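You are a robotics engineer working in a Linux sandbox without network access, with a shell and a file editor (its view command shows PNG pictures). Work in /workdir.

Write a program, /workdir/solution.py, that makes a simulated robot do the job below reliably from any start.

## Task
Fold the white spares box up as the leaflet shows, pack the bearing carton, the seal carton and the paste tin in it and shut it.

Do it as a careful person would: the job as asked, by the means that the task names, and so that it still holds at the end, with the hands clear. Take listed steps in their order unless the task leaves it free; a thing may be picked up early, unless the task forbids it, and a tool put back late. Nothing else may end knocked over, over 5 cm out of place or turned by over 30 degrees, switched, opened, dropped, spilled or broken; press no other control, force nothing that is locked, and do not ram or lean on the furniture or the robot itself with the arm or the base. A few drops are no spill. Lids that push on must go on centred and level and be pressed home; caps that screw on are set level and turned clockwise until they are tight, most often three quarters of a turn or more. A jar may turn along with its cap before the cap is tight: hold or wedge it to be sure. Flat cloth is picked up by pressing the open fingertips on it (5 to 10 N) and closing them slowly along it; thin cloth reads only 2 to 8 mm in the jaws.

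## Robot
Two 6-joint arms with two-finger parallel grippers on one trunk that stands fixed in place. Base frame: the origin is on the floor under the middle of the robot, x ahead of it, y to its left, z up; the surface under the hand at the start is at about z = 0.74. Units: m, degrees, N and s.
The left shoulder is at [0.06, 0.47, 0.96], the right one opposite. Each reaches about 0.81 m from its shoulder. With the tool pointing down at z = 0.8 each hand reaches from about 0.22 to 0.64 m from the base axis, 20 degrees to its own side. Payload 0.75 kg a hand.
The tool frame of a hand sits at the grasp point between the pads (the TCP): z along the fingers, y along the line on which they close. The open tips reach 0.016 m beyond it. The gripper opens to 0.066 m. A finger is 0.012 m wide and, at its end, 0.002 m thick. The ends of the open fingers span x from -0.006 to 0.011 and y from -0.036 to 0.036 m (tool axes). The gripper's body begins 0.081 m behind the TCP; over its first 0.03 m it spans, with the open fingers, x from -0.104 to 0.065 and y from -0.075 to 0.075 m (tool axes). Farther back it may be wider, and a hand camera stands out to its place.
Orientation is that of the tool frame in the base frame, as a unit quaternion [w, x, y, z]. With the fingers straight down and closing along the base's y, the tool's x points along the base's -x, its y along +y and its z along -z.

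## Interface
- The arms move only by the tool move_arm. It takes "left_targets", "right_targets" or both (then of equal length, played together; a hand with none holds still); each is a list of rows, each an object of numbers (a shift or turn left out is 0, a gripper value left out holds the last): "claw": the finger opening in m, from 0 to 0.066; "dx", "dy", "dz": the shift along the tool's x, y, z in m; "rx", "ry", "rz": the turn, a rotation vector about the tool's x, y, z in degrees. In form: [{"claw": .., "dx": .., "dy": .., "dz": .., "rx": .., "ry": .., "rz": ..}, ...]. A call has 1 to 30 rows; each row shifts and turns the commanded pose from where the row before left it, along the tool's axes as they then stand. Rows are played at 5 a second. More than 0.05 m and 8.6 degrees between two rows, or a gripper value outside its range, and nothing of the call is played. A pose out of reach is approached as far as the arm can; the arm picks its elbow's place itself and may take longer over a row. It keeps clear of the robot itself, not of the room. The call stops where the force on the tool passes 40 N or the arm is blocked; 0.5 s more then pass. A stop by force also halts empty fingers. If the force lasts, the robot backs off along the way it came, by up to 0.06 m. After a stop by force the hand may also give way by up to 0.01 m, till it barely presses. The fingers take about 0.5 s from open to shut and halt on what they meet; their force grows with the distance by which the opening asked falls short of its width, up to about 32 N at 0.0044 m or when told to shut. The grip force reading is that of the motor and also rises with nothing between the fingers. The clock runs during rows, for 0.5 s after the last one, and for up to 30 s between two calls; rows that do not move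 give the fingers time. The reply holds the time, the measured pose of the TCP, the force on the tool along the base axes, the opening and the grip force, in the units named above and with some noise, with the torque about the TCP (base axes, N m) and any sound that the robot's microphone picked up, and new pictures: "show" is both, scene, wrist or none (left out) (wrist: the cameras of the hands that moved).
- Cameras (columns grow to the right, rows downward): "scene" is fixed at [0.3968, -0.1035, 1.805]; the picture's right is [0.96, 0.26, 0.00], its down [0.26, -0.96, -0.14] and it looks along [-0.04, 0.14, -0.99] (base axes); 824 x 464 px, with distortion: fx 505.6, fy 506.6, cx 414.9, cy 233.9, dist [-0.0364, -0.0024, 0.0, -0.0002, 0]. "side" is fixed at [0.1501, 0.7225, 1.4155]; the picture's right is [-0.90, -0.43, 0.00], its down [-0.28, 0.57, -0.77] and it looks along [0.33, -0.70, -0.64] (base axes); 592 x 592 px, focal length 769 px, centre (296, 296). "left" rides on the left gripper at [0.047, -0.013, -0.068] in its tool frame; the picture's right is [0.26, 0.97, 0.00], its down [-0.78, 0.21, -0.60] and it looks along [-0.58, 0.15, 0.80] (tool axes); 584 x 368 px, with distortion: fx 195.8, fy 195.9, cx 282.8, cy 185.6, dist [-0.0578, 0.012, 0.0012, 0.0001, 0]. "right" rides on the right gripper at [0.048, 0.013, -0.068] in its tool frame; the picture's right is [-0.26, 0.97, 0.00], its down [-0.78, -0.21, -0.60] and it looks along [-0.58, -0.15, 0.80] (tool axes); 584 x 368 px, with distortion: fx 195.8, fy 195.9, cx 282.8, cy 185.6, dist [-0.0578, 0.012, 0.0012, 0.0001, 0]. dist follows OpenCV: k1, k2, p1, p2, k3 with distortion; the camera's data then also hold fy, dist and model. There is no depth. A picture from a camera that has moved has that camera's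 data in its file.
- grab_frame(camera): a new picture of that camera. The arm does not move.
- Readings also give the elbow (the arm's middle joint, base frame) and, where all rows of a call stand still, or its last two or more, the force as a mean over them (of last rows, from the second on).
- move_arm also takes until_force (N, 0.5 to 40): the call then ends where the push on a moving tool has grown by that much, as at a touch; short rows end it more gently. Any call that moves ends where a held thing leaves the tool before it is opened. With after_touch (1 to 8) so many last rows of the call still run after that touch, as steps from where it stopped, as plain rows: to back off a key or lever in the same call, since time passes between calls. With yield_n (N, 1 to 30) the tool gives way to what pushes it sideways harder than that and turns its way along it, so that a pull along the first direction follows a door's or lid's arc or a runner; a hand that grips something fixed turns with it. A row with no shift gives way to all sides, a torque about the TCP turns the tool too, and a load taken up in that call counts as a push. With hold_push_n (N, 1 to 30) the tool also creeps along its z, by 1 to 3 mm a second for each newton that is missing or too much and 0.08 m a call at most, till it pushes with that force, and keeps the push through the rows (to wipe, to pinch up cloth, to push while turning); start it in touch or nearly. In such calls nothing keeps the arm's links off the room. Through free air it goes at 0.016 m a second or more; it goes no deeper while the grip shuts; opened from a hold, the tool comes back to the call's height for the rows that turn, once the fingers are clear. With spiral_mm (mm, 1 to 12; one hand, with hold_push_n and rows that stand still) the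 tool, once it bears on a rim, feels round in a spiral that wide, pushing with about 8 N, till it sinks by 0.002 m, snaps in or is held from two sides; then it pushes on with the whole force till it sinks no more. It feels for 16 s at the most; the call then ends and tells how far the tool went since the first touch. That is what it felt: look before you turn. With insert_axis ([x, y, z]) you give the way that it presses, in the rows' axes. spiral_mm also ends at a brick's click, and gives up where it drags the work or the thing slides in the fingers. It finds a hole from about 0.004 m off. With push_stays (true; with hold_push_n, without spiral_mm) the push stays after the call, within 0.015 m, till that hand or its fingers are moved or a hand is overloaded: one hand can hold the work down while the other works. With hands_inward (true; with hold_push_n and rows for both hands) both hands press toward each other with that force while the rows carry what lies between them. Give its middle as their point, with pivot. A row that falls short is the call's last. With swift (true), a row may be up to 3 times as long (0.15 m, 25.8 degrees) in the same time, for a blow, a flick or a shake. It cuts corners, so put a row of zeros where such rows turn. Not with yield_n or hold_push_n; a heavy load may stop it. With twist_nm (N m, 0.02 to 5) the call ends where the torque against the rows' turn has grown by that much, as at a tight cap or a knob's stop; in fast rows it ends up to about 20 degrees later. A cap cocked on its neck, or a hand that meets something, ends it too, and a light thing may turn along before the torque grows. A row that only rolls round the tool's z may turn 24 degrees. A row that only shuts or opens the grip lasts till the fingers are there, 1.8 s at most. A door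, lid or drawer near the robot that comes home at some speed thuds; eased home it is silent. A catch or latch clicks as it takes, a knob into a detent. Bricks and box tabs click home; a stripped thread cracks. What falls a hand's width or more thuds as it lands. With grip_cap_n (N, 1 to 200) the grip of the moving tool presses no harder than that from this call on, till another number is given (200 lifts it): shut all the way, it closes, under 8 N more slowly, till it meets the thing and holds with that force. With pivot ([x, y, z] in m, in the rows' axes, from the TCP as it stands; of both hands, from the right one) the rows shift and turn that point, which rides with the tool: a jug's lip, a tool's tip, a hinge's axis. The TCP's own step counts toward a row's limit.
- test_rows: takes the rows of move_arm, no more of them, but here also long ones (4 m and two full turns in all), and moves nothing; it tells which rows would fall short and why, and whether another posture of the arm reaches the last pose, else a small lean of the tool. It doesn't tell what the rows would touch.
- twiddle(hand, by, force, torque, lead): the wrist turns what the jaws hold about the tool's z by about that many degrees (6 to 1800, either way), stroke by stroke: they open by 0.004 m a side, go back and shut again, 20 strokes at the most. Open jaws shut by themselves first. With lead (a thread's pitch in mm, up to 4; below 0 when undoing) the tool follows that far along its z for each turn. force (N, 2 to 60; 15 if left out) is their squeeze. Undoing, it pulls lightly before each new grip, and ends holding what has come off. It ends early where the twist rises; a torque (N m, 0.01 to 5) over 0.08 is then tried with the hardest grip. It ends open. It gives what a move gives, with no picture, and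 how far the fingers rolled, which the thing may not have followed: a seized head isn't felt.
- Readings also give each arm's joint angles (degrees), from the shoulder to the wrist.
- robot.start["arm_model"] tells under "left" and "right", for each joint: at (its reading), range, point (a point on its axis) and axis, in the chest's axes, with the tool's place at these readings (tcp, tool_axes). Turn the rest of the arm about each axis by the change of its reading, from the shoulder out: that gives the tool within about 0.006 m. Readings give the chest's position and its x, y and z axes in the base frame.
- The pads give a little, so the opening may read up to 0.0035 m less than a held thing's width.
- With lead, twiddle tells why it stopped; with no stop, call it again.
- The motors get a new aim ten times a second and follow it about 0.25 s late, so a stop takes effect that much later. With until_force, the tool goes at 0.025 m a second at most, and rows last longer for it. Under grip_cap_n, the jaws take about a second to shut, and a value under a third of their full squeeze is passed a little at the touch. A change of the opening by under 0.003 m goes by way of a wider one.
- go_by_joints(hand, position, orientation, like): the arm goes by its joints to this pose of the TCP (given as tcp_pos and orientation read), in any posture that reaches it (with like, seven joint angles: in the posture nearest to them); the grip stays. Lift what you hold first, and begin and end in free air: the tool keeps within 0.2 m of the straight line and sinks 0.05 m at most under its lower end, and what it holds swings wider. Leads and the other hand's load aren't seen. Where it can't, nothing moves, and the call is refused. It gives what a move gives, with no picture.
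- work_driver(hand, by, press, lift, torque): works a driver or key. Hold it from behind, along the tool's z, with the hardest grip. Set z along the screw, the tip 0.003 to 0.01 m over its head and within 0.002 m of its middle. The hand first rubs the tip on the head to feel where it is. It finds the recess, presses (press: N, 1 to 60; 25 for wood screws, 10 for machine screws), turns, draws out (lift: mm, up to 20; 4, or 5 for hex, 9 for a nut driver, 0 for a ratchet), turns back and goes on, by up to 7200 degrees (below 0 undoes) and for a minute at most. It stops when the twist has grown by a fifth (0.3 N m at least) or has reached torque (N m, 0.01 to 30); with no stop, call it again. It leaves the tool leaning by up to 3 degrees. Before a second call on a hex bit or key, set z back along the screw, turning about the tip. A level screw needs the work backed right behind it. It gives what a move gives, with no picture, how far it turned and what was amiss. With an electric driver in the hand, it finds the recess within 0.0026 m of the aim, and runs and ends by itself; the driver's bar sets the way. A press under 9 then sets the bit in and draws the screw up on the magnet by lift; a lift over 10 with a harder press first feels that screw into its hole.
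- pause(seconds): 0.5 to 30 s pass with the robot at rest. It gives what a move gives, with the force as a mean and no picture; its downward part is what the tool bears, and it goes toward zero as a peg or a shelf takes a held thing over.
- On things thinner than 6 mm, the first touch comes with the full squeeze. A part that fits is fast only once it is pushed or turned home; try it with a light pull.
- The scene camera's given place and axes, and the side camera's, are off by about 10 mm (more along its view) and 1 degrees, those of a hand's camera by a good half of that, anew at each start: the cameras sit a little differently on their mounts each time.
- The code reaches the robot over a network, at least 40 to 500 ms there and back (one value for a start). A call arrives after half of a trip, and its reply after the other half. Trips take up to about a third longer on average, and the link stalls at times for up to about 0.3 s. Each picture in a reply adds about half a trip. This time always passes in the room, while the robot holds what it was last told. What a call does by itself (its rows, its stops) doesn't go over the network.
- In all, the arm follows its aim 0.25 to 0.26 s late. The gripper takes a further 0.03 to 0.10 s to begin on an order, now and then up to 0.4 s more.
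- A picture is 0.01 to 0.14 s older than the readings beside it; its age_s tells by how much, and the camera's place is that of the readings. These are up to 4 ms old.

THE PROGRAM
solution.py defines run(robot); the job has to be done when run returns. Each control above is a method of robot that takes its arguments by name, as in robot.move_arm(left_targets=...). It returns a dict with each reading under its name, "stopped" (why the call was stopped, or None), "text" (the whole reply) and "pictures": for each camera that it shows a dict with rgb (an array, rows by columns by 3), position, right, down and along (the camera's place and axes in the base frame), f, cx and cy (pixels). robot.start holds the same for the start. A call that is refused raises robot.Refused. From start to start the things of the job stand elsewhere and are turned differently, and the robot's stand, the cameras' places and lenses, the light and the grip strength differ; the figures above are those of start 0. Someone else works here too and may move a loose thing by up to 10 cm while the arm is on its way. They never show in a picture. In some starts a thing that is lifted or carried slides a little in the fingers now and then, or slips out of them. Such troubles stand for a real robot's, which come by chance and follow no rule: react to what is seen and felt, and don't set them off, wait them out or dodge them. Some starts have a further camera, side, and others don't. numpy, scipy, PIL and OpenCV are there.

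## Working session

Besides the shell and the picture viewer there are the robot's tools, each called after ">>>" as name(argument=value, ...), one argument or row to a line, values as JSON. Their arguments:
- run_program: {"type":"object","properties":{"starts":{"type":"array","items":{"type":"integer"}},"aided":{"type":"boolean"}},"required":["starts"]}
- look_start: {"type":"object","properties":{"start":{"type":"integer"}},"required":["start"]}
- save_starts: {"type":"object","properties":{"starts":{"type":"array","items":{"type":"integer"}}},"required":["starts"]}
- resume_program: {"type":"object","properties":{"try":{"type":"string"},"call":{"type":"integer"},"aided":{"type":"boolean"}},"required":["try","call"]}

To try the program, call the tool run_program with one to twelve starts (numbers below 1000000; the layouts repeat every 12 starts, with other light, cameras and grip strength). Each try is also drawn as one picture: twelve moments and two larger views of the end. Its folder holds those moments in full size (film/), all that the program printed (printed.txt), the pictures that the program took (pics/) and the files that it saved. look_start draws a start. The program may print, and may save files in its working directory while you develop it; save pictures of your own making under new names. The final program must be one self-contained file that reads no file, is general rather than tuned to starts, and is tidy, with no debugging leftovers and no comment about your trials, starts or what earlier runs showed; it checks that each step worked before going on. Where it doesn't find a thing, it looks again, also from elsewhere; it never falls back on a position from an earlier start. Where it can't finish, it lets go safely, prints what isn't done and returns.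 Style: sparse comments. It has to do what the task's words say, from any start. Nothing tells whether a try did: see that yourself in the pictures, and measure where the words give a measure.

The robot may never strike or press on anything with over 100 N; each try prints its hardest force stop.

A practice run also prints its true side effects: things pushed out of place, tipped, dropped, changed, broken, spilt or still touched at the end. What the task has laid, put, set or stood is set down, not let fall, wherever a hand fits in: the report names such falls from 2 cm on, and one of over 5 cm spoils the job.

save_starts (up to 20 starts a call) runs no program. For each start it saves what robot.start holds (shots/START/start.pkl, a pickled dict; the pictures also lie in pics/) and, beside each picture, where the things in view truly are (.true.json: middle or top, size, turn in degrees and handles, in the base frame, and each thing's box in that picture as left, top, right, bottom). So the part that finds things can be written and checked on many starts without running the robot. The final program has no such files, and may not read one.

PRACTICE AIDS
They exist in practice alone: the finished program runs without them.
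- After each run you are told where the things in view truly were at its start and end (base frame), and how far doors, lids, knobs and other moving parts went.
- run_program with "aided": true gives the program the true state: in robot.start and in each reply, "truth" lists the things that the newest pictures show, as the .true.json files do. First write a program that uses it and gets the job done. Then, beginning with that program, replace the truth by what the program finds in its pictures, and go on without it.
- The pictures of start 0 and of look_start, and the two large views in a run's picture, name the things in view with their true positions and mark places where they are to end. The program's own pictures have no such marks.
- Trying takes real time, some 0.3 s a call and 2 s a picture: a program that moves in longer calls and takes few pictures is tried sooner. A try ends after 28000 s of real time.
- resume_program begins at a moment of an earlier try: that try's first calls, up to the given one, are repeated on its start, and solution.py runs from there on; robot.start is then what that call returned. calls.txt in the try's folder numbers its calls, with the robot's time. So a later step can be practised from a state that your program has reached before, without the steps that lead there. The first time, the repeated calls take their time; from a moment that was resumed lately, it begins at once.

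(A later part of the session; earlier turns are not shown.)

>>> run_program(
  starts=[204,205,206,207,208,209,210,211,212,213,214,215],
)

```text
start 204: the program ran to its end; ended at 3133 s after 1579 calls; force stops 0; side effects: none; picture: runs/061_start204/film.png
truly, at the start (base frame, m): white spares box middle [0.364, -0.027, 0.741], turned 179.0 degrees; bearing carton middle [0.414, 0.277, 0.749], turned -27.0 degrees; white spares box inside top [0.364, -0.029, 0.743], turned 179.0 degrees; seal carton middle [0.561, 0.343, 0.749], turned -151.0 degrees; paste tin middle [0.335, 0.239, 0.749], turned -33.0 degrees; white spares box back wall middle [0.362, -0.134, 0.741], turned to -0.0 degrees (shut 90.0, open 0.0); white spares box right side middle [0.252, -0.025, 0.741], turned to 0.0 degrees (shut 90.0, open 0.0); white spares box front wall middle [0.366, 0.08, 0.741], turned to -0.0 degrees (shut 90.0, open 0.0); white spares box left side middle [0.476, -0.029, 0.741], turned to 0.0 degrees (shut 90.0, open 0.0); white spares box right back ear middle [0.25, -0.131, 0.741], turned to 0.0 degrees (shut 90.0, open 0.0); white spares box wall top middle [0.367, 0.109, 0.741], turned to -0.0 degrees (shut 90.0, open 0.0); white spares box left back ear middle [0.474, -0.136, 0.741], turned to 0.0 degrees (shut 90.0, open 0.0); white spares box right front ear middle [0.254, 0.083, 0.741], turned to -0.0 degrees (shut 90.0, open 0.0); white spares box left front ear middle [0.478, 0.078, 0.741], turned to -0.0 degrees (shut 90.0, open 0.0); white spares box inner wall middle [0.368, 0.138, 0.741], turned to -0.0 degrees (shut 90.0, open 0.0); white spares box lid middle [0.36, -0.236, 0.741], turned to 0.0 degrees (shut 90.0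, open 0.0)
truly, at the end (base frame, m): white spares box middle [0.402, 0.002, 0.741], turned 173.0 degrees; bearing carton middle [0.438, 0.025, 0.752], turned -7.0 degrees; white spares box inside top [0.402, 0.0, 0.743], turned 173.0 degrees; seal carton middle [0.368, 0.027, 0.752], turned 172.0 degrees; paste tin middle [0.399, -0.03, 0.752], turned -130.0 degrees; push cap middle [0.35, -0.555, 0.746], turned -90.0 degrees; push cap middle [0.44, -0.555, 0.746], turned -90.0 degrees; axle nut middle [0.395, -0.615, 0.747], turned -90.0 degrees; bumper roller middle [0.305, -0.63, 0.749], turned -90.0 degrees; sealed bearing middle [0.395, -0.69, 0.744], turned -90.0 degrees; drive wheel middle [0.51, -0.65, 0.761], turned -90.0 degrees; axle spacer middle [0.305, -0.705, 0.744], turned -90.0 degrees; white spares box wall top middle [0.412, 0.08, 0.793], turned to 88.8 degrees (shut 90.0, open 0.0); white spares box right front ear middle [0.355, 0.087, 0.767], turned to 89.6 degrees (shut 90.0, open 0.0)
truly, parts that move: white spares box back wall turns from 90 (shut) to 0 (open) degrees: -0 at the start, -1.4 to 90.5 on the way, 87.6 at the end; white spares box right side turns from 90 (shut) to 0 (open) degrees: 0 at the start, 0 to 161.5 on the way, 89.7 at the end; white spares box front wall turns from 90 (shut) to 0 (open) degrees: -0 at the start, -5.4 to 90.5 on the way, 89.4 at the end; white spares box left side turns from 90 (shut) to 0 (open) degrees: 0 at the start, 0 to 162 on the way, 90.7 at the end; white spares box right back ear turns from 90 (shut) to 0 (open) degrees: 0 at the start, -78.8 to 165.2 on the way, 89.5 at the end; white spares box wall top turns from 90 (shut) to 0 (open) degrees: -0 at the start, -0.4 to 93.5 on the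 way, 88.8 at the end; white spares box left back ear turns from 90 (shut) to 0 (open) degrees: 0 at the start, -78.9 to 165.6 on the way, 89.5 at the end; white spares box right front ear turns from 90 (shut) to 0 (open) degrees: -0 at the start, -78.8 to 165.9 on the way, 89.6 at the end

start 205: the program ran to its end; ended at 1992 s after 1028 calls; force stops 0; side effects: none; picture: runs/061_start205/film.png
truly, at the start (base frame, m): white spares box middle [0.471, -0.048, 0.741], turned 180.0 degrees; bearing carton middle [0.398, 0.26, 0.749], turned -40.0 degrees; white spares box inside top [0.471, -0.05, 0.743], turned 180.0 degrees; seal carton middle [0.528, 0.232, 0.749], turned -94.0 degrees; paste tin middle [0.629, 0.236, 0.749], turned 45.0 degrees; white spares box right side middle [0.359, -0.047, 0.741], turned to 0.0 degrees (shut 90.0, open 0.0); white spares box right back ear middle [0.358, -0.154, 0.741], turned to 0.0 degrees (shut 90.0, open 0.0); white spares box inner wall middle [0.472, 0.116, 0.741], turned to -0.0 degrees (shut 90.0, open 0.0); white spares box right front ear middle [0.36, 0.06, 0.741], turned to -0.0 degrees (shut 90.0, open 0.0); white spares box wall top middle [0.472, 0.088, 0.741], turned to -0.0 degrees (shut 90.0, open 0.0); white spares box right lid wing middle [0.368, -0.26, 0.741], turned to 0.0 degrees (shut 90.0, open 0.0); white spares box front wall middle [0.472, 0.059, 0.741], turned to -0.0 degrees (shut 90.0, open 0.0); white spares box back wall middle [0.47, -0.155, 0.741], turned to -0.0 degrees (shut 90.0, open 0.0); white spares box lid middle [0.469, -0.257, 0.741], turned to 0.0 degrees (shut 90.0, open 0.0); white spares box left front ear middle [0.584, 0.059, 0.741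], turned to -0.0 degrees (shut 90.0, open 0.0)
truly, at the end (base frame, m): white spares box middle [0.42, 0.001, 0.741], turned -178.0 degrees; bearing carton middle [0.45, 0.026, 0.752], turned 91.0 degrees; white spares box inside top [0.42, -0.001, 0.743], turned -178.0 degrees; seal carton middle [0.377, 0.018, 0.752], turned -179.0 degrees; paste tin middle [0.421, -0.035, 0.752], turned 17.0 degrees; push cap middle [0.4, -0.555, 0.746], turned -90.0 degrees; bumper roller middle [0.355, -0.63, 0.749], turned -90.0 degrees; push cap middle [0.49, -0.555, 0.746], turned -90.0 degrees; axle nut middle [0.445, -0.615, 0.747], turned -90.0 degrees; axle spacer middle [0.355, -0.705, 0.744], turned -90.0 degrees; sealed bearing middle [0.445, -0.69, 0.744], turned -90.0 degrees; drive wheel middle [0.56, -0.65, 0.761], turned -90.0 degrees; white spares box wall top middle [0.417, 0.079, 0.793], turned to 83.5 degrees (shut 90.0, open 0.0); white spares box right back ear middle [0.364, -0.079, 0.767], turned to 90.0 degrees (shut 90.0, open 0.0)
truly, parts that move: white spares box right side turns from 90 (shut) to 0 (open) degrees: 0 at the start, 0 to 162.2 on the way, 90.3 at the end; white spares box right back ear turns from 90 (shut) to 0 (open) degrees: 0 at the start, -78.9 to 166.1 on the way, 90 at the end; white spares box inner wall turns from 90 (shut) to 0 (open) degrees: -0 at the start, -0 to 131.2 on the way, 95.7 at the end; white spares box right front ear turns from 90 (shut) to 0 (open) degrees: -0 at the start, -78.9 to 165.3 on the way, 89.6 at the end; white spares box wall top turns from 90 (shut) to 0 (open) degrees: -0 at the start, -0.4 to 86.3 on the way, 83.5 at the end; white spares box right lid wing turns from 90 (shut) to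 0 (open) degrees: 0 at the start, 0 to 168.8 on the way, 97.5 at the end; white spares box front wall turns from 90 (shut) to 0 (open) degrees: -0 at the start, -5.9 to 90.6 on the way, 89.5 at the end; white spares box back wall turns from 90 (shut) to 0 (open) degrees: -0 at the start, -1.4 to 90.5 on the way, 88.5 at the end

start 206: the program ran to its end; ended at 1894 s after 988 calls; force stops 0; side effects: none; picture: runs/061_start206/film.png
truly, at the start (base frame, m): white spares box middle [0.374, -0.029, 0.741], turned -174.0 degrees; bearing carton middle [0.389, 0.273, 0.749], turned 165.0 degrees; white spares box inside top [0.374, -0.031, 0.743], turned -174.0 degrees; seal carton middle [0.638, 0.282, 0.749], turned 22.0 degrees; paste tin middle [0.286, 0.217, 0.749], turned -175.0 degrees; white spares box back wall middle [0.385, -0.136, 0.741], turned to -0.0 degrees (shut 90.0, open 0.0); white spares box right side middle [0.262, -0.04, 0.741], turned to 0.0 degrees (shut 90.0, open 0.0); white spares box right back ear middle [0.273, -0.147, 0.741], turned to 0.0 degrees (shut 90.0, open 0.0); white spares box left side middle [0.485, -0.018, 0.741], turned to 0.0 degrees (shut 90.0, open 0.0); white spares box front wall middle [0.363, 0.077, 0.741], turned to -0.0 degrees (shut 90.0, open 0.0); white spares box left back ear middle [0.496, -0.124, 0.741], turned to 0.0 degrees (shut 90.0, open 0.0); white spares box lid middle [0.395, -0.238, 0.741], turned to 0.0 degrees (shut 90.0, open 0.0); white spares box right front ear middle [0.252, 0.067, 0.741], turned to -0.0 degrees (shut 90.0, open 0.0); white spares box wall top middle [0.36, 0.106, 0.741], turned to -0.0 degrees (shut 90.0, open 0.0); white spares box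 right lid wing middle [0.294, -0.251, 0.741], turned to 0.0 degrees (shut 90.0, open 0.0); white spares box left front ear middle [0.475, 0.089, 0.741], turned to -0.0 degrees (shut 90.0, open 0.0)
truly, at the end (base frame, m): white spares box middle [0.409, 0.004, 0.741], turned -177.0 degrees; bearing carton middle [0.45, 0.031, 0.752], turned 3.0 degrees; white spares box inside top [0.409, 0.003, 0.743], turned -177.0 degrees; seal carton middle [0.373, 0.021, 0.752], turned 2.0 degrees; paste tin middle [0.412, -0.032, 0.752], turned -53.0 degrees; push cap middle [0.35, -0.555, 0.746], turned -90.0 degrees; push cap middle [0.44, -0.555, 0.746], turned -90.0 degrees; axle nut middle [0.395, -0.615, 0.747], turned -90.0 degrees; bumper roller middle [0.305, -0.63, 0.749], turned -90.0 degrees; sealed bearing middle [0.395, -0.69, 0.744], turned -90.0 degrees; drive wheel middle [0.51, -0.65, 0.761], turned -90.0 degrees; axle spacer middle [0.305, -0.705, 0.744], turned -90.0 degrees; white spares box wall top middle [0.405, 0.083, 0.793], turned to 87.3 degrees (shut 90.0, open 0.0); small idler gear middle [0.315, -0.795, 0.746], turned -90.0 degrees
truly, parts that move: white spares box back wall turns from 90 (shut) to 0 (open) degrees: -0 at the start, -1.3 to 90.5 on the way, 87.6 at the end; white spares box right side turns from 90 (shut) to 0 (open) degrees: 0 at the start, 0 to 161.6 on the way, 89.8 at the end; white spares box right back ear turns from 90 (shut) to 0 (open) degrees: 0 at the start, -78.9 to 166.2 on the way, 89.7 at the end; white spares box left side turns from 90 (shut) to 0 (open) degrees: 0 at the start, 0 to 161.9 on the way, 89.7 at the end; white spares box front wall turns from 90 (shut) to 0 (open) degrees: -0 at the start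, -6.3 to 90.7 on the way, 89.4 at the end; white spares box left back ear turns from 90 (shut) to 0 (open) degrees: 0 at the start, -78.9 to 165.5 on the way, 89.5 at the end; white spares box lid turns from 90 (shut) to 0 (open) degrees: 0 at the start, -0.4 to 93.2 on the way, 93.2 at the end; white spares box right front ear turns from 90 (shut) to 0 (open) degrees: -0 at the start, -78.8 to 165.1 on the way, 89.6 at the end

start 207: the program ran to its end; ended at 1854 s after 976 calls; force stops 1, the hardest at 40 N; side effects: none; picture: runs/061_start207/film.png
truly, at the start (base frame, m): white spares box middle [0.447, -0.062, 0.741], turned 164.0 degrees; bearing carton middle [0.562, 0.274, 0.749], turned 118.0 degrees; white spares box inside top [0.446, -0.064, 0.743], turned 164.0 degrees; seal carton middle [0.468, 0.205, 0.749], turned 175.0 degrees; paste tin middle [0.324, 0.279, 0.749], turned 82.0 degrees; white spares box right side middle [0.339, -0.031, 0.741], turned to 0.0 degrees (shut 90.0, open 0.0); white spares box right back ear middle [0.309, -0.133, 0.741], turned to 0.0 degrees (shut 90.0, open 0.0); white spares box inner wall middle [0.493, 0.096, 0.741], turned to -0.0 degrees (shut 90.0, open 0.0); white spares box right front ear middle [0.37, 0.073, 0.741], turned to -0.0 degrees (shut 90.0, open 0.0); white spares box wall top middle [0.485, 0.068, 0.741], turned to -0.0 degrees (shut 90.0, open 0.0); white spares box back wall middle [0.416, -0.165, 0.741], turned to -0.0 degrees (shut 90.0, open 0.0); white spares box front wall middle [0.477, 0.041, 0.741], turned to -0.0 degrees (shut 90.0, open 0.0); white spares box right lid wing middle [0.289, -0.237, 0.741], turned to 0.0 degrees (shut 90.0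, open 0.0); white spares box lid middle [0.387, -0.263, 0.741], turned to 0.0 degrees (shut 90.0, open 0.0); white spares box left front ear middle [0.584, 0.009, 0.741], turned to -0.0 degrees (shut 90.0, open 0.0); white spares box left side middle [0.554, -0.094, 0.741], turned to 0.0 degrees (shut 90.0, open 0.0)
truly, at the end (base frame, m): white spares box middle [0.41, 0.008, 0.741], turned -177.0 degrees; bearing carton middle [0.446, 0.034, 0.752], turned -178.0 degrees; white spares box inside top [0.41, 0.006, 0.743], turned -177.0 degrees; seal carton middle [0.365, 0.027, 0.752], turned -178.0 degrees; paste tin middle [0.411, -0.025, 0.752], turned -35.0 degrees; push cap middle [0.4, -0.505, 0.746], turned -90.0 degrees; bumper roller middle [0.355, -0.58, 0.749], turned -90.0 degrees; axle nut middle [0.445, -0.565, 0.747], turned -90.0 degrees; push cap middle [0.49, -0.505, 0.746], turned -90.0 degrees; axle spacer middle [0.355, -0.655, 0.744], turned -90.0 degrees; sealed bearing middle [0.445, -0.64, 0.744], turned -90.0 degrees; drive wheel middle [0.56, -0.6, 0.761], turned -90.0 degrees; small idler gear middle [0.365, -0.745, 0.746], turned -90.0 degrees; white spares box wall top middle [0.406, 0.086, 0.793], turned to 88.4 degrees (shut 90.0, open 0.0)
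truly, parts that move: white spares box right side turns from 90 (shut) to 0 (open) degrees: 0 at the start, 0 to 161.6 on the way, 89.5 at the end; white spares box right back ear turns from 90 (shut) to 0 (open) degrees: 0 at the start, -78.8 to 165.5 on the way, 89.8 at the end; white spares box inner wall turns from 90 (shut) to 0 (open) degrees: -0 at the start, -0 to 113.6 on the way, 90.8 at the end; white spares box right front ear turns from 90 (shut) to 0 (open) degrees: -0 at the start, -78.9 to 165.9 on the way, 89.6 at the end; white spares box wall top turns from 90 (shut) to 0 (open) degrees: -0 at the start, -0.4 to 90 on the way, 88.4 at the end; white spares box back wall turns from 90 (shut) to 0 (open) degrees: -0 at the start, -1.4 to 90.5 on the way, 90.2 at the end; white spares box front wall turns from 90 (shut) to 0 (open) degrees: -0 at the start, -2.9 to 90.6 on the way, 89.4 at the end; white spares box right lid wing turns from 90 (shut) to 0 (open) degrees: 0 at the start, 0 to 166.1 on the way, 91.3 at the end

start 208: the program ran to its end; ended at 2062 s after 1112 calls; force stops 0; side effects: none; picture: runs/061_start208/film.png
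truly, at the start (base frame, m): white spares box middle [0.407, -0.038, 0.741], turned -168.0 degrees; bearing carton middle [0.426, 0.224, 0.749], turned -112.0 degrees; white spares box inside top [0.408, -0.04, 0.743], turned -168.0 degrees; seal carton middle [0.584, 0.336, 0.749], turned 152.0 degrees; paste tin middle [0.33, 0.27, 0.749], turned -89.0 degrees; white spares box right side middle [0.297, -0.061, 0.741], turned to 0.0 degrees (shut 90.0, open 0.0); white spares box right front ear middle [0.276, 0.044, 0.741], turned to -0.0 degrees (shut 90.0, open 0.0); white spares box right back ear middle [0.319, -0.165, 0.741], turned to 0.0 degrees (shut 90.0, open 0.0); white spares box front wall middle [0.385, 0.067, 0.741], turned to -0.0 degrees (shut 90.0, open 0.0); white spares box wall top middle [0.379, 0.095, 0.741], turned to -0.0 degrees (shut 90.0, open 0.0); white spares box back wall middle [0.429, -0.143, 0.741], turned to -0.0 degrees (shut 90.0, open 0.0); white spares box inner wall middle [0.374, 0.123, 0.741], turned to -0.0 degrees (shut 90.0, open 0.0); white spares box right lid wing middle [0.351, -0.267, 0.741], turned to 0.0 degrees (shut 90.0, open 0.0); white spares box left side middle [0.517, -0.015, 0.741], turned to 0.0 degrees (shut 90.0, open 0.0); white spares box left front ear middle [0.495, 0.09, 0.741], turned to -0.0 degrees (shut 90.0, open 0.0); white spares box lid middle [0.45, -0.243, 0.741], turned to 0.0 degrees (shut 90.0, open 0.0)
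truly, at the end (base frame, m): white spares box middle [0.41, -0.019, 0.741], turned -179.0 degrees; bearing carton middle [0.447, 0.002, 0.752], turned -178.0 degrees; white spares box inside top [0.41, -0.021, 0.743], turned -179.0 degrees; seal carton middle [0.364, -0.005, 0.752], turned -179.0 degrees; paste tin middle [0.41, -0.059, 0.752], turned 152.0 degrees; push cap middle [0.4, -0.555, 0.746], turned -90.0 degrees; bumper roller middle [0.355, -0.63, 0.749], turned -90.0 degrees; push cap middle [0.49, -0.555, 0.746], turned -90.0 degrees; axle nut middle [0.445, -0.615, 0.747], turned -90.0 degrees; axle spacer middle [0.355, -0.705, 0.744], turned -90.0 degrees; sealed bearing middle [0.445, -0.69, 0.744], turned -90.0 degrees; drive wheel middle [0.56, -0.65, 0.761], turned -90.0 degrees; white spares box right back ear middle [0.353, -0.099, 0.767], turned to 89.5 degrees (shut 90.0, open 0.0); white spares box back wall middle [0.411, -0.102, 0.767], turned to 88.2 degrees (shut 90.0, open 0.0)
truly, parts that move: white spares box right side turns from 90 (shut) to 0 (open) degrees: 0 at the start, 0 to 161.1 on the way, 89.6 at the end; white spares box right front ear turns from 90 (shut) to 0 (open) degrees: -0 at the start, -78.2 to 165.7 on the way, 89.6 at the end; white spares box right back ear turns from 90 (shut) to 0 (open) degrees: 0 at the start, -78.2 to 165.7 on the way, 89.5 at the end; white spares box front wall turns from 90 (shut) to 0 (open) degrees: -0 at the start, -3.8 to 90.5 on the way, 89.4 at the end; white spares box wall top turns from 90 (shut) to 0 (open) degrees: -0 at the start, -0.4 to 89.8 on the way, 88.6 at the end; white spares box back wall turns from 90 (shut) to 0 (open) degrees: -0 at the start, -1.3 to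 90.6 on the way, 88.2 at the end; white spares box inner wall turns from 90 (shut) to 0 (open) degrees: -0 at the start, -0 to 109.5 on the way, 90.6 at the end; white spares box right lid wing turns from 90 (shut) to 0 (open) degrees: 0 at the start, 0 to 164.3 on the way, 94.6 at the end

start 209: the program ran to its end; ended at 1879 s after 986 calls; force stops 2, the hardest at 40 N; side effects: none; picture: runs/061_start209/film.png
truly, at the start (base frame, m): white spares box middle [0.406, 0.002, 0.741], turned -156.0 degrees; bearing carton middle [0.323, 0.289, 0.749], turned -151.0 degrees; white spares box inside top [0.407, 0.001, 0.743], turned -156.0 degrees; seal carton middle [0.601, 0.276, 0.749], turned -10.0 degrees; paste tin middle [0.501, 0.266, 0.749], turned -122.0 degrees; white spares box right side middle [0.303, -0.043, 0.741], turned to 0.0 degrees (shut 90.0, open 0.0); white spares box right back ear middle [0.346, -0.14, 0.741], turned to 0.0 degrees (shut 90.0, open 0.0); white spares box back wall middle [0.449, -0.096, 0.741], turned to -0.0 degrees (shut 90.0, open 0.0); white spares box right front ear middle [0.26, 0.056, 0.741], turned to -0.0 degrees (shut 90.0, open 0.0); white spares box front wall middle [0.363, 0.101, 0.741], turned to -0.0 degrees (shut 90.0, open 0.0); white spares box wall top middle [0.352, 0.127, 0.741], turned to -0.0 degrees (shut 90.0, open 0.0); white spares box left side middle [0.509, 0.047, 0.741], turned to 0.0 degrees (shut 90.0, open 0.0); white spares box inner wall middle [0.34, 0.153, 0.741], turned to -0.0 degrees (shut 90.0, open 0.0); white spares box left back ear middle [0.551, -0.051, 0.741], turned to 0.0 degrees (shut 90.0, open 0.0); white spares box right lid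 wing middle [0.398, -0.233, 0.741], turned to 0.0 degrees (shut 90.0, open 0.0); white spares box lid middle [0.49, -0.19, 0.741], turned to 0.0 degrees (shut 90.0, open 0.0)
truly, at the end (base frame, m): white spares box middle [0.413, -0.009, 0.741], turned -178.0 degrees; bearing carton middle [0.449, 0.016, 0.752], turned -89.0 degrees; white spares box inside top [0.413, -0.011, 0.743], turned -178.0 degrees; seal carton middle [0.375, 0.015, 0.752], turned 2.0 degrees; paste tin middle [0.415, -0.045, 0.752], turned 149.0 degrees; push cap middle [0.4, -0.505, 0.746], turned -90.0 degrees; bumper roller middle [0.355, -0.58, 0.749], turned -90.0 degrees; axle nut middle [0.445, -0.565, 0.747], turned -90.0 degrees; push cap middle [0.49, -0.505, 0.746], turned -90.0 degrees; axle spacer middle [0.355, -0.655, 0.744], turned -90.0 degrees; sealed bearing middle [0.445, -0.64, 0.744], turned -90.0 degrees; drive wheel middle [0.56, -0.6, 0.761], turned -90.0 degrees; small idler gear middle [0.365, -0.745, 0.746], turned -90.0 degrees; white spares box right back ear middle [0.357, -0.089, 0.767], turned to 90.5 degrees (shut 90.0, open 0.0); white spares box back wall middle [0.415, -0.091, 0.767], turned to 89.9 degrees (shut 90.0, open 0.0); white spares box wall top middle [0.411, 0.069, 0.793], turned to 86.5 degrees (shut 90.0, open 0.0)
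truly, parts that move: white spares box right side turns from 90 (shut) to 0 (open) degrees: 0 at the start, 0 to 161.9 on the way, 90.2 at the end; white spares box right back ear turns from 90 (shut) to 0 (open) degrees: 0 at the start, -78.8 to 164.9 on the way, 90.5 at the end; white spares box back wall turns from 90 (shut) to 0 (open) degrees: -0 at the start, -1.3 to 90.5 on the way, 89.9 at the end; white spares box right front ear turns from 90 (shut) to 0 (open) degrees: -0 at the start, -78.9 to 165 on the way, 89.6 at the end; white spares box front wall turns from 90 (shut) to 0 (open) degrees: -0 at the start, -4.7 to 90.6 on the way, 89.5 at the end; white spares box wall top turns from 90 (shut) to 0 (open) degrees: -0 at the start, -0.4 to 88.5 on the way, 86.5 at the end; white spares box left side turns from 90 (shut) to 0 (open) degrees: 0 at the start, 0 to 160.6 on the way, 89.5 at the end; white spares box inner wall turns from 90 (shut) to 0 (open) degrees: -0 at the start, -0 to 124 on the way, 92.7 at the end

start 210: the program ran to its end; ended at 1736 s after 963 calls; force stops 1, the hardest at 40 N; side effects: none; picture: runs/061_start210/film.png
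truly, at the start (base frame, m): white spares box middle [0.383, -0.05, 0.741], turned -168.0 degrees; bearing carton middle [0.432, 0.352, 0.749], turned 94.0 degrees; white spares box inside top [0.383, -0.052, 0.743], turned -168.0 degrees; seal carton middle [0.556, 0.231, 0.749], turned -24.0 degrees; paste tin middle [0.382, 0.265, 0.749], turned -14.0 degrees; white spares box right side middle [0.273, -0.074, 0.741], turned to 0.0 degrees (shut 90.0, open 0.0); white spares box back wall middle [0.406, -0.155, 0.741], turned to -0.0 degrees (shut 90.0, open 0.0); white spares box front wall middle [0.36, 0.055, 0.741], turned to -0.0 degrees (shut 90.0, open 0.0); white spares box right back ear middle [0.296, -0.178, 0.741], turned to 0.0 degrees (shut 90.0, open 0.0); white spares box right front ear middle [0.25, 0.031, 0.741], turned to -0.0 degrees (shut 90.0, open 0.0); white spares box wall top middle [0.354, 0.083, 0.741], turned to -0.0 degrees (shut 90.0, open 0.0); white spares box left side middle [0.492, -0.026, 0.741], turned to 0.0 degrees (shut 90.0, open 0.0); white spares box inner wall middle [0.348, 0.111, 0.741], turned to -0.0 degrees (shut 90.0, open 0.0); white spares box left back ear middle [0.515, -0.13, 0.741], turned to 0.0 degrees (shut 90.0, open 0.0); white spares box left front ear middle [0.469, 0.079, 0.741], turned to -0.0 degrees (shut 90.0, open 0.0); white spares box lid middle [0.428, -0.254, 0.741], turned to 0.0 degrees (shut 90.0, open 0.0)
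truly, at the end (base frame, m): white spares box middle [0.416, 0.001, 0.741], turned -180.0 degrees; bearing carton middle [0.444, 0.026, 0.752], turned 91.0 degrees; white spares box inside top [0.416, -0.001, 0.743], turned -180.0 degrees; seal carton middle [0.372, 0.018, 0.752], turned 1.0 degrees; paste tin middle [0.416, -0.035, 0.752], turned -103.0 degrees; push cap middle [0.35, -0.555, 0.746], turned -90.0 degrees; push cap middle [0.44, -0.555, 0.746], turned -90.0 degrees; axle nut middle [0.395, -0.615, 0.747], turned -90.0 degrees; bumper roller middle [0.305, -0.63, 0.749], turned -90.0 degrees; sealed bearing middle [0.395, -0.69, 0.744], turned -90.0 degrees; drive wheel middle [0.51, -0.65, 0.761], turned -90.0 degrees; axle spacer middle [0.305, -0.705, 0.744], turned -90.0 degrees; white spares box wall top middle [0.416, 0.079, 0.793], turned to 86.6 degrees (shut 90.0, open 0.0)
truly, parts that move: white spares box right side turns from 90 (shut) to 0 (open) degrees: 0 at the start, 0 to 161.9 on the way, 89.7 at the end; white spares box back wall turns from 90 (shut) to 0 (open) degrees: -0 at the start, -1.3 to 90.5 on the way, 88.3 at the end; white spares box front wall turns from 90 (shut) to 0 (open) degrees: -0 at the start, -4.3 to 90.6 on the way, 89.4 at the end; white spares box right back ear turns from 90 (shut) to 0 (open) degrees: 0 at the start, -78.9 to 165 on the way, 90 at the end; white spares box right front ear turns from 90 (shut) to 0 (open) degrees: -0 at the start, -78.9 to 165.4 on the way, 89.6 at the end; white spares box wall top turns from 90 (shut) to 0 (open) degrees: -0 at the start, -0.4 to 89.5 on the way, 86.6 at the end; white spares box left side turns from 90 (shut) to 0 (open) degrees: 0 at the start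, 0 to 159.6 on the way, 89.6 at the end; white spares box inner wall turns from 90 (shut) to 0 (open) degrees: -0 at the start, -0 to 134.2 on the way, 92.6 at the end

start 211: the program ran to its end; ended at 2131 s after 1058 calls; force stops 1, the hardest at 40 N; side effects: none; picture: runs/061_start211/film.png
truly, at the start (base frame, m): white spares box middle [0.36, -0.042, 0.741], turned -151.0 degrees; bearing carton middle [0.335, 0.283, 0.749], turned 103.0 degrees; white spares box inside top [0.361, -0.043, 0.743], turned -151.0 degrees; seal carton middle [0.437, 0.229, 0.749], turned -161.0 degrees; paste tin middle [0.528, 0.245, 0.749], turned 68.0 degrees; white spares box right side middle [0.262, -0.097, 0.741], turned to 0.0 degrees (shut 90.0, open 0.0); white spares box left front ear middle [0.405, 0.107, 0.741], turned to -0.0 degrees (shut 90.0, open 0.0); white spares box right front ear middle [0.209, -0.003, 0.741], turned to -0.0 degrees (shut 90.0, open 0.0); white spares box front wall middle [0.307, 0.052, 0.741], turned to -0.0 degrees (shut 90.0, open 0.0); white spares box right back ear middle [0.315, -0.19, 0.741], turned to 0.0 degrees (shut 90.0, open 0.0); white spares box inner wall middle [0.279, 0.102, 0.741], turned to -0.0 degrees (shut 90.0, open 0.0); white spares box wall top middle [0.293, 0.077, 0.741], turned to -0.0 degrees (shut 90.0, open 0.0); white spares box back wall middle [0.412, -0.135, 0.741], turned to -0.0 degrees (shut 90.0, open 0.0); white spares box left side middle [0.457, 0.013, 0.741], turned to 0.0 degrees (shut 90.0, open 0.0); white spares box left back ear middle [0.51, -0.08, 0.741], turned to 0.0 degrees (shut 90.0, open 0.0); white spares box right lid wing middle [0.376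, -0.277, 0.741], turned to 0.0 degrees (shut 90.0, open 0.0)
truly, at the end (base frame, m): white spares box middle [0.412, 0.014, 0.741], turned -178.0 degrees; bearing carton middle [0.448, 0.038, 0.752], turned 2.0 degrees; white spares box inside top [0.412, 0.012, 0.743], turned -178.0 degrees; seal carton middle [0.367, 0.031, 0.752], turned -178.0 degrees; paste tin middle [0.411, -0.021, 0.752], turned -20.0 degrees; push cap middle [0.3, -0.555, 0.746], turned -90.0 degrees; push cap middle [0.39, -0.555, 0.746], turned -90.0 degrees; axle nut middle [0.345, -0.615, 0.747], turned -90.0 degrees; bumper roller middle [0.255, -0.63, 0.749], turned -90.0 degrees; drive wheel middle [0.46, -0.65, 0.761], turned -90.0 degrees; sealed bearing middle [0.345, -0.69, 0.744], turned -90.0 degrees; axle spacer middle [0.255, -0.705, 0.744], turned -90.0 degrees; white spares box wall top middle [0.409, 0.092, 0.793], turned to 89.8 degrees (shut 90.0, open 0.0); white spares box right front ear middle [0.351, 0.09, 0.767], turned to 89.6 degrees (shut 90.0, open 0.0); white spares box front wall middle [0.409, 0.095, 0.767], turned to 89.4 degrees (shut 90.0, open 0.0); white spares box inner wall middle [0.409, 0.088, 0.767], turned to 89.4 degrees (shut 90.0, open 0.0)
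truly, parts that move: white spares box right side turns from 90 (shut) to 0 (open) degrees: 0 at the start, 0 to 161.9 on the way, 89.5 at the end; white spares box left front ear turns from 90 (shut) to 0 (open) degrees: -0 at the start, -78.9 to 164.2 on the way, 89.6 at the end; white spares box right front ear turns from 90 (shut) to 0 (open) degrees: -0 at the start, -78.5 to 165.3 on the way, 89.6 at the end; white spares box front wall turns from 90 (shut) to 0 (open) degrees: -0 at the start, -2.7 to 90.5 on the way, 89.4 at the end; white spares box right back ear turns from 90 (shut) to 0 (open) degrees: 0 at the start, -78.9 to 166.1 on the way, 89.6 at the end; white spares box inner wall turns from 90 (shut) to 0 (open) degrees: -0 at the start, -0 to 109.7 on the way, 89.4 at the end; white spares box wall top turns from 90 (shut) to 0 (open) degrees: -0 at the start, -0.5 to 94.8 on the way, 89.8 at the end; white spares box back wall turns from 90 (shut) to 0 (open) degrees: -0 at the start, -1.3 to 90.5 on the way, 89.9 at the end

start 212: the program ran to its end; ended at 2616 s after 1213 calls; force stops 0; side effects: none; picture: runs/061_start212/film.png
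truly, at the start (base frame, m): white spares box middle [0.392, -0.271, 0.741], turned 146.0 degrees; bearing carton middle [0.469, 0.014, 0.749], turned -126.0 degrees; white spares box inside top [0.391, -0.273, 0.743], turned 146.0 degrees; seal carton middle [0.519, -0.046, 0.749], turned -6.0 degrees; paste tin middle [0.382, -0.023, 0.749], turned 176.0 degrees; white spares box left side middle [0.485, -0.334, 0.741], turned to 0.0 degrees (shut 90.0, open 0.0); white spares box back wall middle [0.332, -0.36, 0.741], turned to -0.0 degrees (shut 90.0, open 0.0); white spares box front wall middle [0.452, -0.182, 0.741], turned to -0.0 degrees (shut 90.0, open 0.0); white spares box right side middle [0.299, -0.209, 0.741], turned to 0.0 degrees (shut 90.0, open 0.0); white spares box wall top middle [0.468, -0.158, 0.741], turned to -0.0 degrees (shut 90.0, open 0.0); white spares box left back ear middle [0.425, -0.422, 0.741], turned to 0.0 degrees (shut 90.0, open 0.0); white spares box left front ear middle [0.545, -0.245, 0.741], turned to -0.0 degrees (shut 90.0, open 0.0); white spares box right back ear middle [0.24, -0.297, 0.741], turned to 0.0 degrees (shut 90.0, open 0.0); white spares box right front ear middle [0.359, -0.119, 0.741], turned to -0.0 degrees (shut 90.0, open 0.0); white spares box inner wall middle [0.484, -0.135, 0.741], turned to -0.0 degrees (shut 90.0, open 0.0); white spares box lid middle [0.275, -0.445, 0.741], turned to 0.0 degrees (shut 90.0, open 0.0)
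truly, at the end (base frame, m): white spares box middle [0.42, -0.093, 0.741], turned 172.0 degrees; bearing carton middle [0.466, -0.075, 0.752], turned 172.0 degrees; white spares box inside top [0.42, -0.094, 0.743], turned 172.0 degrees; seal carton middle [0.385, -0.064, 0.752], turned -9.0 degrees; paste tin middle [0.418, -0.127, 0.752], turned -5.0 degrees; box leaflet middle [0.51, -0.554, 0.873], turned -132.0 degrees; white spares box back wall middle [0.409, -0.175, 0.767], turned to 87.6 degrees (shut 90.0, open 0.0); white spares box right back ear middle [0.353, -0.163, 0.767], turned to 89.6 degrees (shut 90.0, open 0.0); white spares box left back ear middle [0.468, -0.178, 0.767], turned to 89.7 degrees (shut 90.0, open 0.0); white spares box lid middle [0.419, -0.1, 0.791], turned to 93.5 degrees (shut 90.0, open 0.0); white spares box right lid wing middle [0.34, -0.086, 0.771], turned to 94.6 degrees (shut 90.0, open 0.0)
truly, parts that move: white spares box left side turns from 90 (shut) to 0 (open) degrees: 0 at the start, 0 to 160.5 on the way, 89.7 at the end; white spares box back wall turns from 90 (shut) to 0 (open) degrees: -0 at the start, -1.5 to 90.5 on the way, 87.6 at the end; white spares box front wall turns from 90 (shut) to 0 (open) degrees: -0 at the start, -9.1 to 90.7 on the way, 89.5 at the end; white spares box right side turns from 90 (shut) to 0 (open) degrees: 0 at the start, 0 to 160.9 on the way, 90 at the end; white spares box wall top turns from 90 (shut) to 0 (open) degrees: -0 at the start, -0.4 to 97.3 on the way, 93.7 at the end; white spares box left back ear turns from 90 (shut) to 0 (open) degrees: 0 at the start, -75.5 to 166.4 on the way, 89.7 at the end; white spares box left front ear turns from 90 (shut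) to 0 (open) degrees: -0 at the start, -75.5 to 166.4 on the way, 89.6 at the end; white spares box right back ear turns from 90 (shut) to 0 (open) degrees: 0 at the start, -78.2 to 167.1 on the way, 89.6 at the end

start 213: the program ran to its end; ended at 1957 s after 946 calls; force stops 1, the hardest at 40 N; side effects: none; picture: runs/061_start213/film.png
truly, at the start (base frame, m): white spares box middle [0.334, -0.004, 0.741], turned 174.0 degrees; bearing carton middle [0.38, 0.36, 0.749], turned 2.0 degrees; white spares box inside top [0.334, -0.005, 0.743], turned 174.0 degrees; seal carton middle [0.482, 0.276, 0.749], turned 4.0 degrees; paste tin middle [0.482, 0.361, 0.749], turned 12.0 degrees; white spares box right side middle [0.223, 0.008, 0.741], turned to 0.0 degrees (shut 90.0, open 0.0); white spares box front wall middle [0.345, 0.103, 0.741], turned to -0.0 degrees (shut 90.0, open 0.0); white spares box right front ear middle [0.234, 0.115, 0.741], turned to -0.0 degrees (shut 90.0, open 0.0); white spares box wall top middle [0.348, 0.132, 0.741], turned to -0.0 degrees (shut 90.0, open 0.0); white spares box inner wall middle [0.351, 0.16, 0.741], turned to -0.0 degrees (shut 90.0, open 0.0); white spares box back wall middle [0.323, -0.11, 0.741], turned to -0.0 degrees (shut 90.0, open 0.0); white spares box right back ear middle [0.211, -0.098, 0.741], turned to 0.0 degrees (shut 90.0, open 0.0); white spares box left side middle [0.446, -0.016, 0.741], turned to 0.0 degrees (shut 90.0, open 0.0); white spares box left front ear middle [0.457, 0.091, 0.741], turned to -0.0 degrees (shut 90.0, open 0.0); white spares box left back ear middle [0.434, -0.122, 0.741], turned to 0.0 degrees (shut 90.0, open 0.0); white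 spares box lid middle [0.312, -0.212, 0.741], turned to 0.0 degrees (shut 90.0, open 0.0)
truly, at the end (base frame, m): white spares box middle [0.419, -0.008, 0.741], turned -179.0 degrees; bearing carton middle [0.454, 0.015, 0.752], turned -178.0 degrees; white spares box inside top [0.419, -0.009, 0.743], turned -179.0 degrees; seal carton middle [0.38, 0.013, 0.752], turned 1.0 degrees; paste tin middle [0.423, -0.047, 0.752], turned -76.0 degrees; push cap middle [0.3, -0.505, 0.746], turned -90.0 degrees; push cap middle [0.39, -0.505, 0.746], turned -90.0 degrees; axle nut middle [0.345, -0.565, 0.747], turned -90.0 degrees; bumper roller middle [0.255, -0.58, 0.749], turned -90.0 degrees; drive wheel middle [0.46, -0.6, 0.761], turned -90.0 degrees; sealed bearing middle [0.345, -0.64, 0.744], turned -90.0 degrees; axle spacer middle [0.255, -0.655, 0.744], turned -90.0 degrees; small idler gear middle [0.265, -0.745, 0.746], turned -90.0 degrees; white spares box right back ear middle [0.362, -0.088, 0.767], turned to 89.6 degrees (shut 90.0, open 0.0); white spares box back wall middle [0.421, -0.09, 0.767], turned to 89.2 degrees (shut 90.0, open 0.0)
truly, parts that move: white spares box right side turns from 90 (shut) to 0 (open) degrees: 0 at the start, 0 to 161.5 on the way, 89.5 at the end; white spares box front wall turns from 90 (shut) to 0 (open) degrees: -0 at the start, -4.9 to 92.7 on the way, 89.5 at the end; white spares box right front ear turns from 90 (shut) to 0 (open) degrees: -0 at the start, -78.8 to 164.7 on the way, 89.6 at the end; white spares box wall top turns from 90 (shut) to 0 (open) degrees: -0 at the start, -0.5 to 88 on the way, 86 at the end; white spares box inner wall turns from 90 (shut) to 0 (open) degrees: -0 at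 the start, -0 to 122.3 on the way, 93.2 at the end; white spares box back wall turns from 90 (shut) to 0 (open) degrees: -0 at the start, -1.4 to 90.5 on the way, 89.2 at the end; white spares box right back ear turns from 90 (shut) to 0 (open) degrees: 0 at the start, -78.9 to 165.9 on the way, 89.6 at the end; white spares box left side turns from 90 (shut) to 0 (open) degrees: 0 at the start, 0 to 160.4 on the way, 89.5 at the end

start 214: the program ran to its end; ended at 2158 s after 1165 calls; force stops 2, the hardest at 40 N; side effects: none; picture: runs/061_start214/film.png
truly, at the start (base frame, m): white spares box middle [0.377, -0.061, 0.741], turned -162.0 degrees; bearing carton middle [0.528, 0.226, 0.749], turned 9.0 degrees; white spares box inside top [0.377, -0.062, 0.743], turned -162.0 degrees; seal carton middle [0.35, 0.303, 0.749], turned 5.0 degrees; paste tin middle [0.31, 0.231, 0.749], turned 60.0 degrees; white spares box right side middle [0.27, -0.096, 0.741], turned to 0.0 degrees (shut 90.0, open 0.0); white spares box front wall middle [0.343, 0.041, 0.741], turned to -0.0 degrees (shut 90.0, open 0.0); white spares box back wall middle [0.41, -0.163, 0.741], turned to -0.0 degrees (shut 90.0, open 0.0); white spares box wall top middle [0.334, 0.069, 0.741], turned to -0.0 degrees (shut 90.0, open 0.0); white spares box right front ear middle [0.237, 0.006, 0.741], turned to -0.0 degrees (shut 90.0, open 0.0); white spares box left side middle [0.483, -0.026, 0.741], turned to 0.0 degrees (shut 90.0, open 0.0); white spares box right back ear middle [0.303, -0.197, 0.741], turned to 0.0 degrees (shut 90.0, open 0.0); white spares box inner wall middle [0.325, 0.096, 0.741], turned to -0.0 degrees (shut 90.0, open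 0.0); white spares box left front ear middle [0.45, 0.076, 0.741], turned to -0.0 degrees (shut 90.0, open 0.0); white spares box left back ear middle [0.516, -0.128, 0.741], turned to 0.0 degrees (shut 90.0, open 0.0); white spares box lid middle [0.442, -0.26, 0.741], turned to 0.0 degrees (shut 90.0, open 0.0)
truly, at the end (base frame, m): white spares box middle [0.413, 0.004, 0.741], turned -177.0 degrees; bearing carton middle [0.443, 0.032, 0.752], turned 3.0 degrees; white spares box inside top [0.413, 0.002, 0.743], turned -177.0 degrees; seal carton middle [0.375, 0.026, 0.752], turned 4.0 degrees; paste tin middle [0.415, -0.03, 0.752], turned -58.0 degrees; push cap middle [0.35, -0.555, 0.746], turned -90.0 degrees; push cap middle [0.44, -0.555, 0.746], turned -90.0 degrees; axle nut middle [0.395, -0.615, 0.747], turned -90.0 degrees; bumper roller middle [0.305, -0.63, 0.749], turned -90.0 degrees; sealed bearing middle [0.395, -0.69, 0.744], turned -90.0 degrees; drive wheel middle [0.51, -0.65, 0.761], turned -90.0 degrees; axle spacer middle [0.305, -0.705, 0.744], turned -90.0 degrees; white spares box wall top middle [0.408, 0.082, 0.793], turned to 85.4 degrees (shut 90.0, open 0.0); small idler gear middle [0.315, -0.795, 0.746], turned -90.0 degrees
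truly, parts that move: white spares box right side turns from 90 (shut) to 0 (open) degrees: 0 at the start, 0 to 161.4 on the way, 89.6 at the end; white spares box front wall turns from 90 (shut) to 0 (open) degrees: -0 at the start, -5.9 to 90.6 on the way, 89.5 at the end; white spares box back wall turns from 90 (shut) to 0 (open) degrees: -0 at the start, -1.2 to 90.5 on the way, 87.6 at the end; white spares box wall top turns from 90 (shut) to 0 (open) degrees: -0 at the start, -0.4 to 88.4 on the way, 85.4 at the end; white spares box right front ear turns from 90 (shut) to 0 (open) degrees: -0 at the start, -78.6 to 165.2 on the way, 89.6 at the end; white spares box left side turns from 90 (shut) to 0 (open) degrees: 0 at the start, 0 to 162 on the way, 90.3 at the end; white spares box right back ear turns from 90 (shut) to 0 (open) degrees: 0 at the start, -78.6 to 165.7 on the way, 89.8 at the end; white spares box inner wall turns from 90 (shut) to 0 (open) degrees: -0 at the start, -0.1 to 138.7 on the way, 93.8 at the end

start 215: the program ran to its end; ended at 2332 s after 1087 calls; force stops 3, the hardest at 45 N; side effects: none; picture: runs/061_start215/film.png
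truly, at the start (base frame, m): white spares box middle [0.415, -0.267, 0.741], turned 136.0 degrees; bearing carton middle [0.502, 0.026, 0.749], turned -152.0 degrees; white spares box inside top [0.414, -0.268, 0.743], turned 136.0 degrees; seal carton middle [0.371, -0.051, 0.749], turned -148.0 degrees; paste tin middle [0.639, -0.154, 0.749], turned 106.0 degrees; white spares box back wall middle [0.34, -0.343, 0.741], turned to -0.0 degrees (shut 90.0, open 0.0); white spares box right back ear middle [0.26, -0.265, 0.741], turned to 0.0 degrees (shut 90.0, open 0.0); white spares box lid middle [0.268, -0.416, 0.741], turned to 0.0 degrees (shut 90.0, open 0.0); white spares box right lid wing middle [0.194, -0.347, 0.741], turned to 0.0 degrees (shut 90.0, open 0.0); white spares box right side middle [0.335, -0.188, 0.741], turned to 0.0 degrees (shut 90.0, open 0.0); white spares box left back ear middle [0.42, -0.421, 0.741], turned to 0.0 degrees (shut 90.0, open 0.0); white spares box left lid wing middle [0.339, -0.49, 0.741], turned to 0.0 degrees (shut 90.0, open 0.0); white spares box right front ear middle [0.41, -0.112, 0.741], turned to -0.0 degrees (shut 90.0, open 0.0); white spares box left side middle [0.495, -0.345, 0.741], turned to 0.0 degrees (shut 90.0, open 0.0); white spares box lid flap middle [0.2, -0.486, 0.741], turned to 0.0 degrees (shut 90.0, open 0.0); white spares box front wall middle [0.49, -0.19, 0.741], turned to -0.0 degrees (shut 90.0, open 0.0)
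truly, at the end (base frame, m): white spares box middle [0.431, -0.12, 0.741], turned 169.0 degrees; bearing carton middle [0.38, -0.618, 0.749], turned -152.0 degrees; white spares box inside top [0.431, -0.122, 0.743], turned 169.0 degrees; seal carton middle [0.276, -0.649, 0.749], turned -87.0 degrees; paste tin middle [0.424, -0.158, 0.752], turned 4.0 degrees; white spares box lid flap middle [0.372, -0.41, 0.76], turned to 62.4 degrees (shut 90.0, open 0.0); white spares box right lid wing middle [0.309, -0.312, 0.761], turned to 92.5 degrees (shut 90.0, open 0.0); white spares box left lid wing middle [0.469, -0.345, 0.761], turned to 91.9 degrees (shut 90.0, open 0.0); white spares box lid middle [0.389, -0.325, 0.742], turned to -0.0 degrees (shut 90.0, open 0.0); box leaflet middle [0.644, -0.479, 0.873], turned -117.0 degrees; white spares box back wall middle [0.41, -0.225, 0.742], turned to 0.0 degrees (shut 90.0, open 0.0); white spares box right back ear middle [0.358, -0.185, 0.767], turned to 91.1 degrees (shut 90.0, open 0.0); white spares box left back ear middle [0.473, -0.208, 0.767], turned to 90.8 degrees (shut 90.0, open 0.0); white spares box right side middle [0.346, -0.103, 0.767], turned to 89.1 degrees (shut 90.0, open 0.0); white spares box left side middle [0.516, -0.137, 0.767], turned to 89.1 degrees (shut 90.0, open 0.0)
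truly, parts that move: white spares box back wall turns from 90 (shut) to 0 (open) degrees: -0 at the start, -1.3 to 1.1 on the way, 0 at the end; white spares box right back ear turns from 90 (shut) to 0 (open) degrees: 0 at the start, -68.1 to 164.2 on the way, 91.1 at the end; white spares box lid turns from 90 (shut) to 0 (open) degrees: 0 at the start, -0.4 to 0.2 on the way, -0 at the end; white spares box right lid wing turns from 90 (shut) to 0 (open) degrees: 0 at the start, 0 to 166.4 on the way, 92.5 at the end; white spares box right side turns from 90 (shut) to 0 (open) degrees: 0 at the start, 0 to 157.9 on the way, 89.1 at the end; white spares box left back ear turns from 90 (shut) to 0 (open) degrees: 0 at the start, -77.3 to 164.8 on the way, 90.8 at the end; white spares box left lid wing turns from 90 (shut) to 0 (open) degrees: 0 at the start, 0 to 163.6 on the way, 91.9 at the end; white spares box right front ear turns from 90 (shut) to 0 (open) degrees: -0 at the start, -60.5 to 165.4 on the way, 89.6 at the end
Not done: packing the spares, shutting the box. Reason: a spare is not packed (the seal carton is not where it was).
```

```bash
cd /workdir; for d in runs/061_*; do echo $d $(cat $d/printed.txt); done; ls runs/061_start215; ls runs/061_start215/pics | wc -l; ls runs/061_start215/pics | tail -40; cat dev/end.py; dev/py dev/end.py 061
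```

```text
runs/061_start204
runs/061_start205
runs/061_start206
runs/061_start207
runs/061_start208
runs/061_start209
runs/061_start210
runs/061_start211
runs/061_start212
runs/061_start213
runs/061_start214
runs/061_start215 Not done: packing the spares, shutting the box. Reason: a spare is not packed (the seal carton is not where it was).
calls.txt
film
film.png
pics
printed.txt
solution.py
422
906_scene.json
906_scene.png
910_right.json
910_right.png
919_right.json
919_right.png
922_scene.json
922_scene.png
927_right.json
927_right.png
940_right.json
940_right.png
943_scene.json
943_scene.png
946_right.json
946_right.png
949_scene.json
949_scene.png
952_right.json
952_right.png
956_right.json
956_right.png
972_right.json
972_right.png
975_right.json
975_right.png
978_scene.json
978_scene.png
981_right.json
981_right.png
985_right.json
985_right.png
989_right.json
989_right.png
992_scene.json
992_scene.png
995_right.json
995_right.png
999_right.json
999_right.png
"""last hand picture of each try -> my/a.png"""
from ov import *
ims=[]
for d in sorted(glob.glob('/workdir/runs/%s_*'%sys.argv[1])):
    f=max(glob.glob(d+'/pics/*_left.png')+glob.glob(d+'/pics/*_right.png'),key=lambda x:int(os.path.basename(x).split('_')[0]))
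    im=cv2.resize(cv2.imread(f)[40:250,150:420],None,fx=1.2,fy=1.2);cv2.putText(im,d.split('start')[-1],(5,20),0,.7,(0,0,255),2);ims.append(im)
sheet(ims,4)
```

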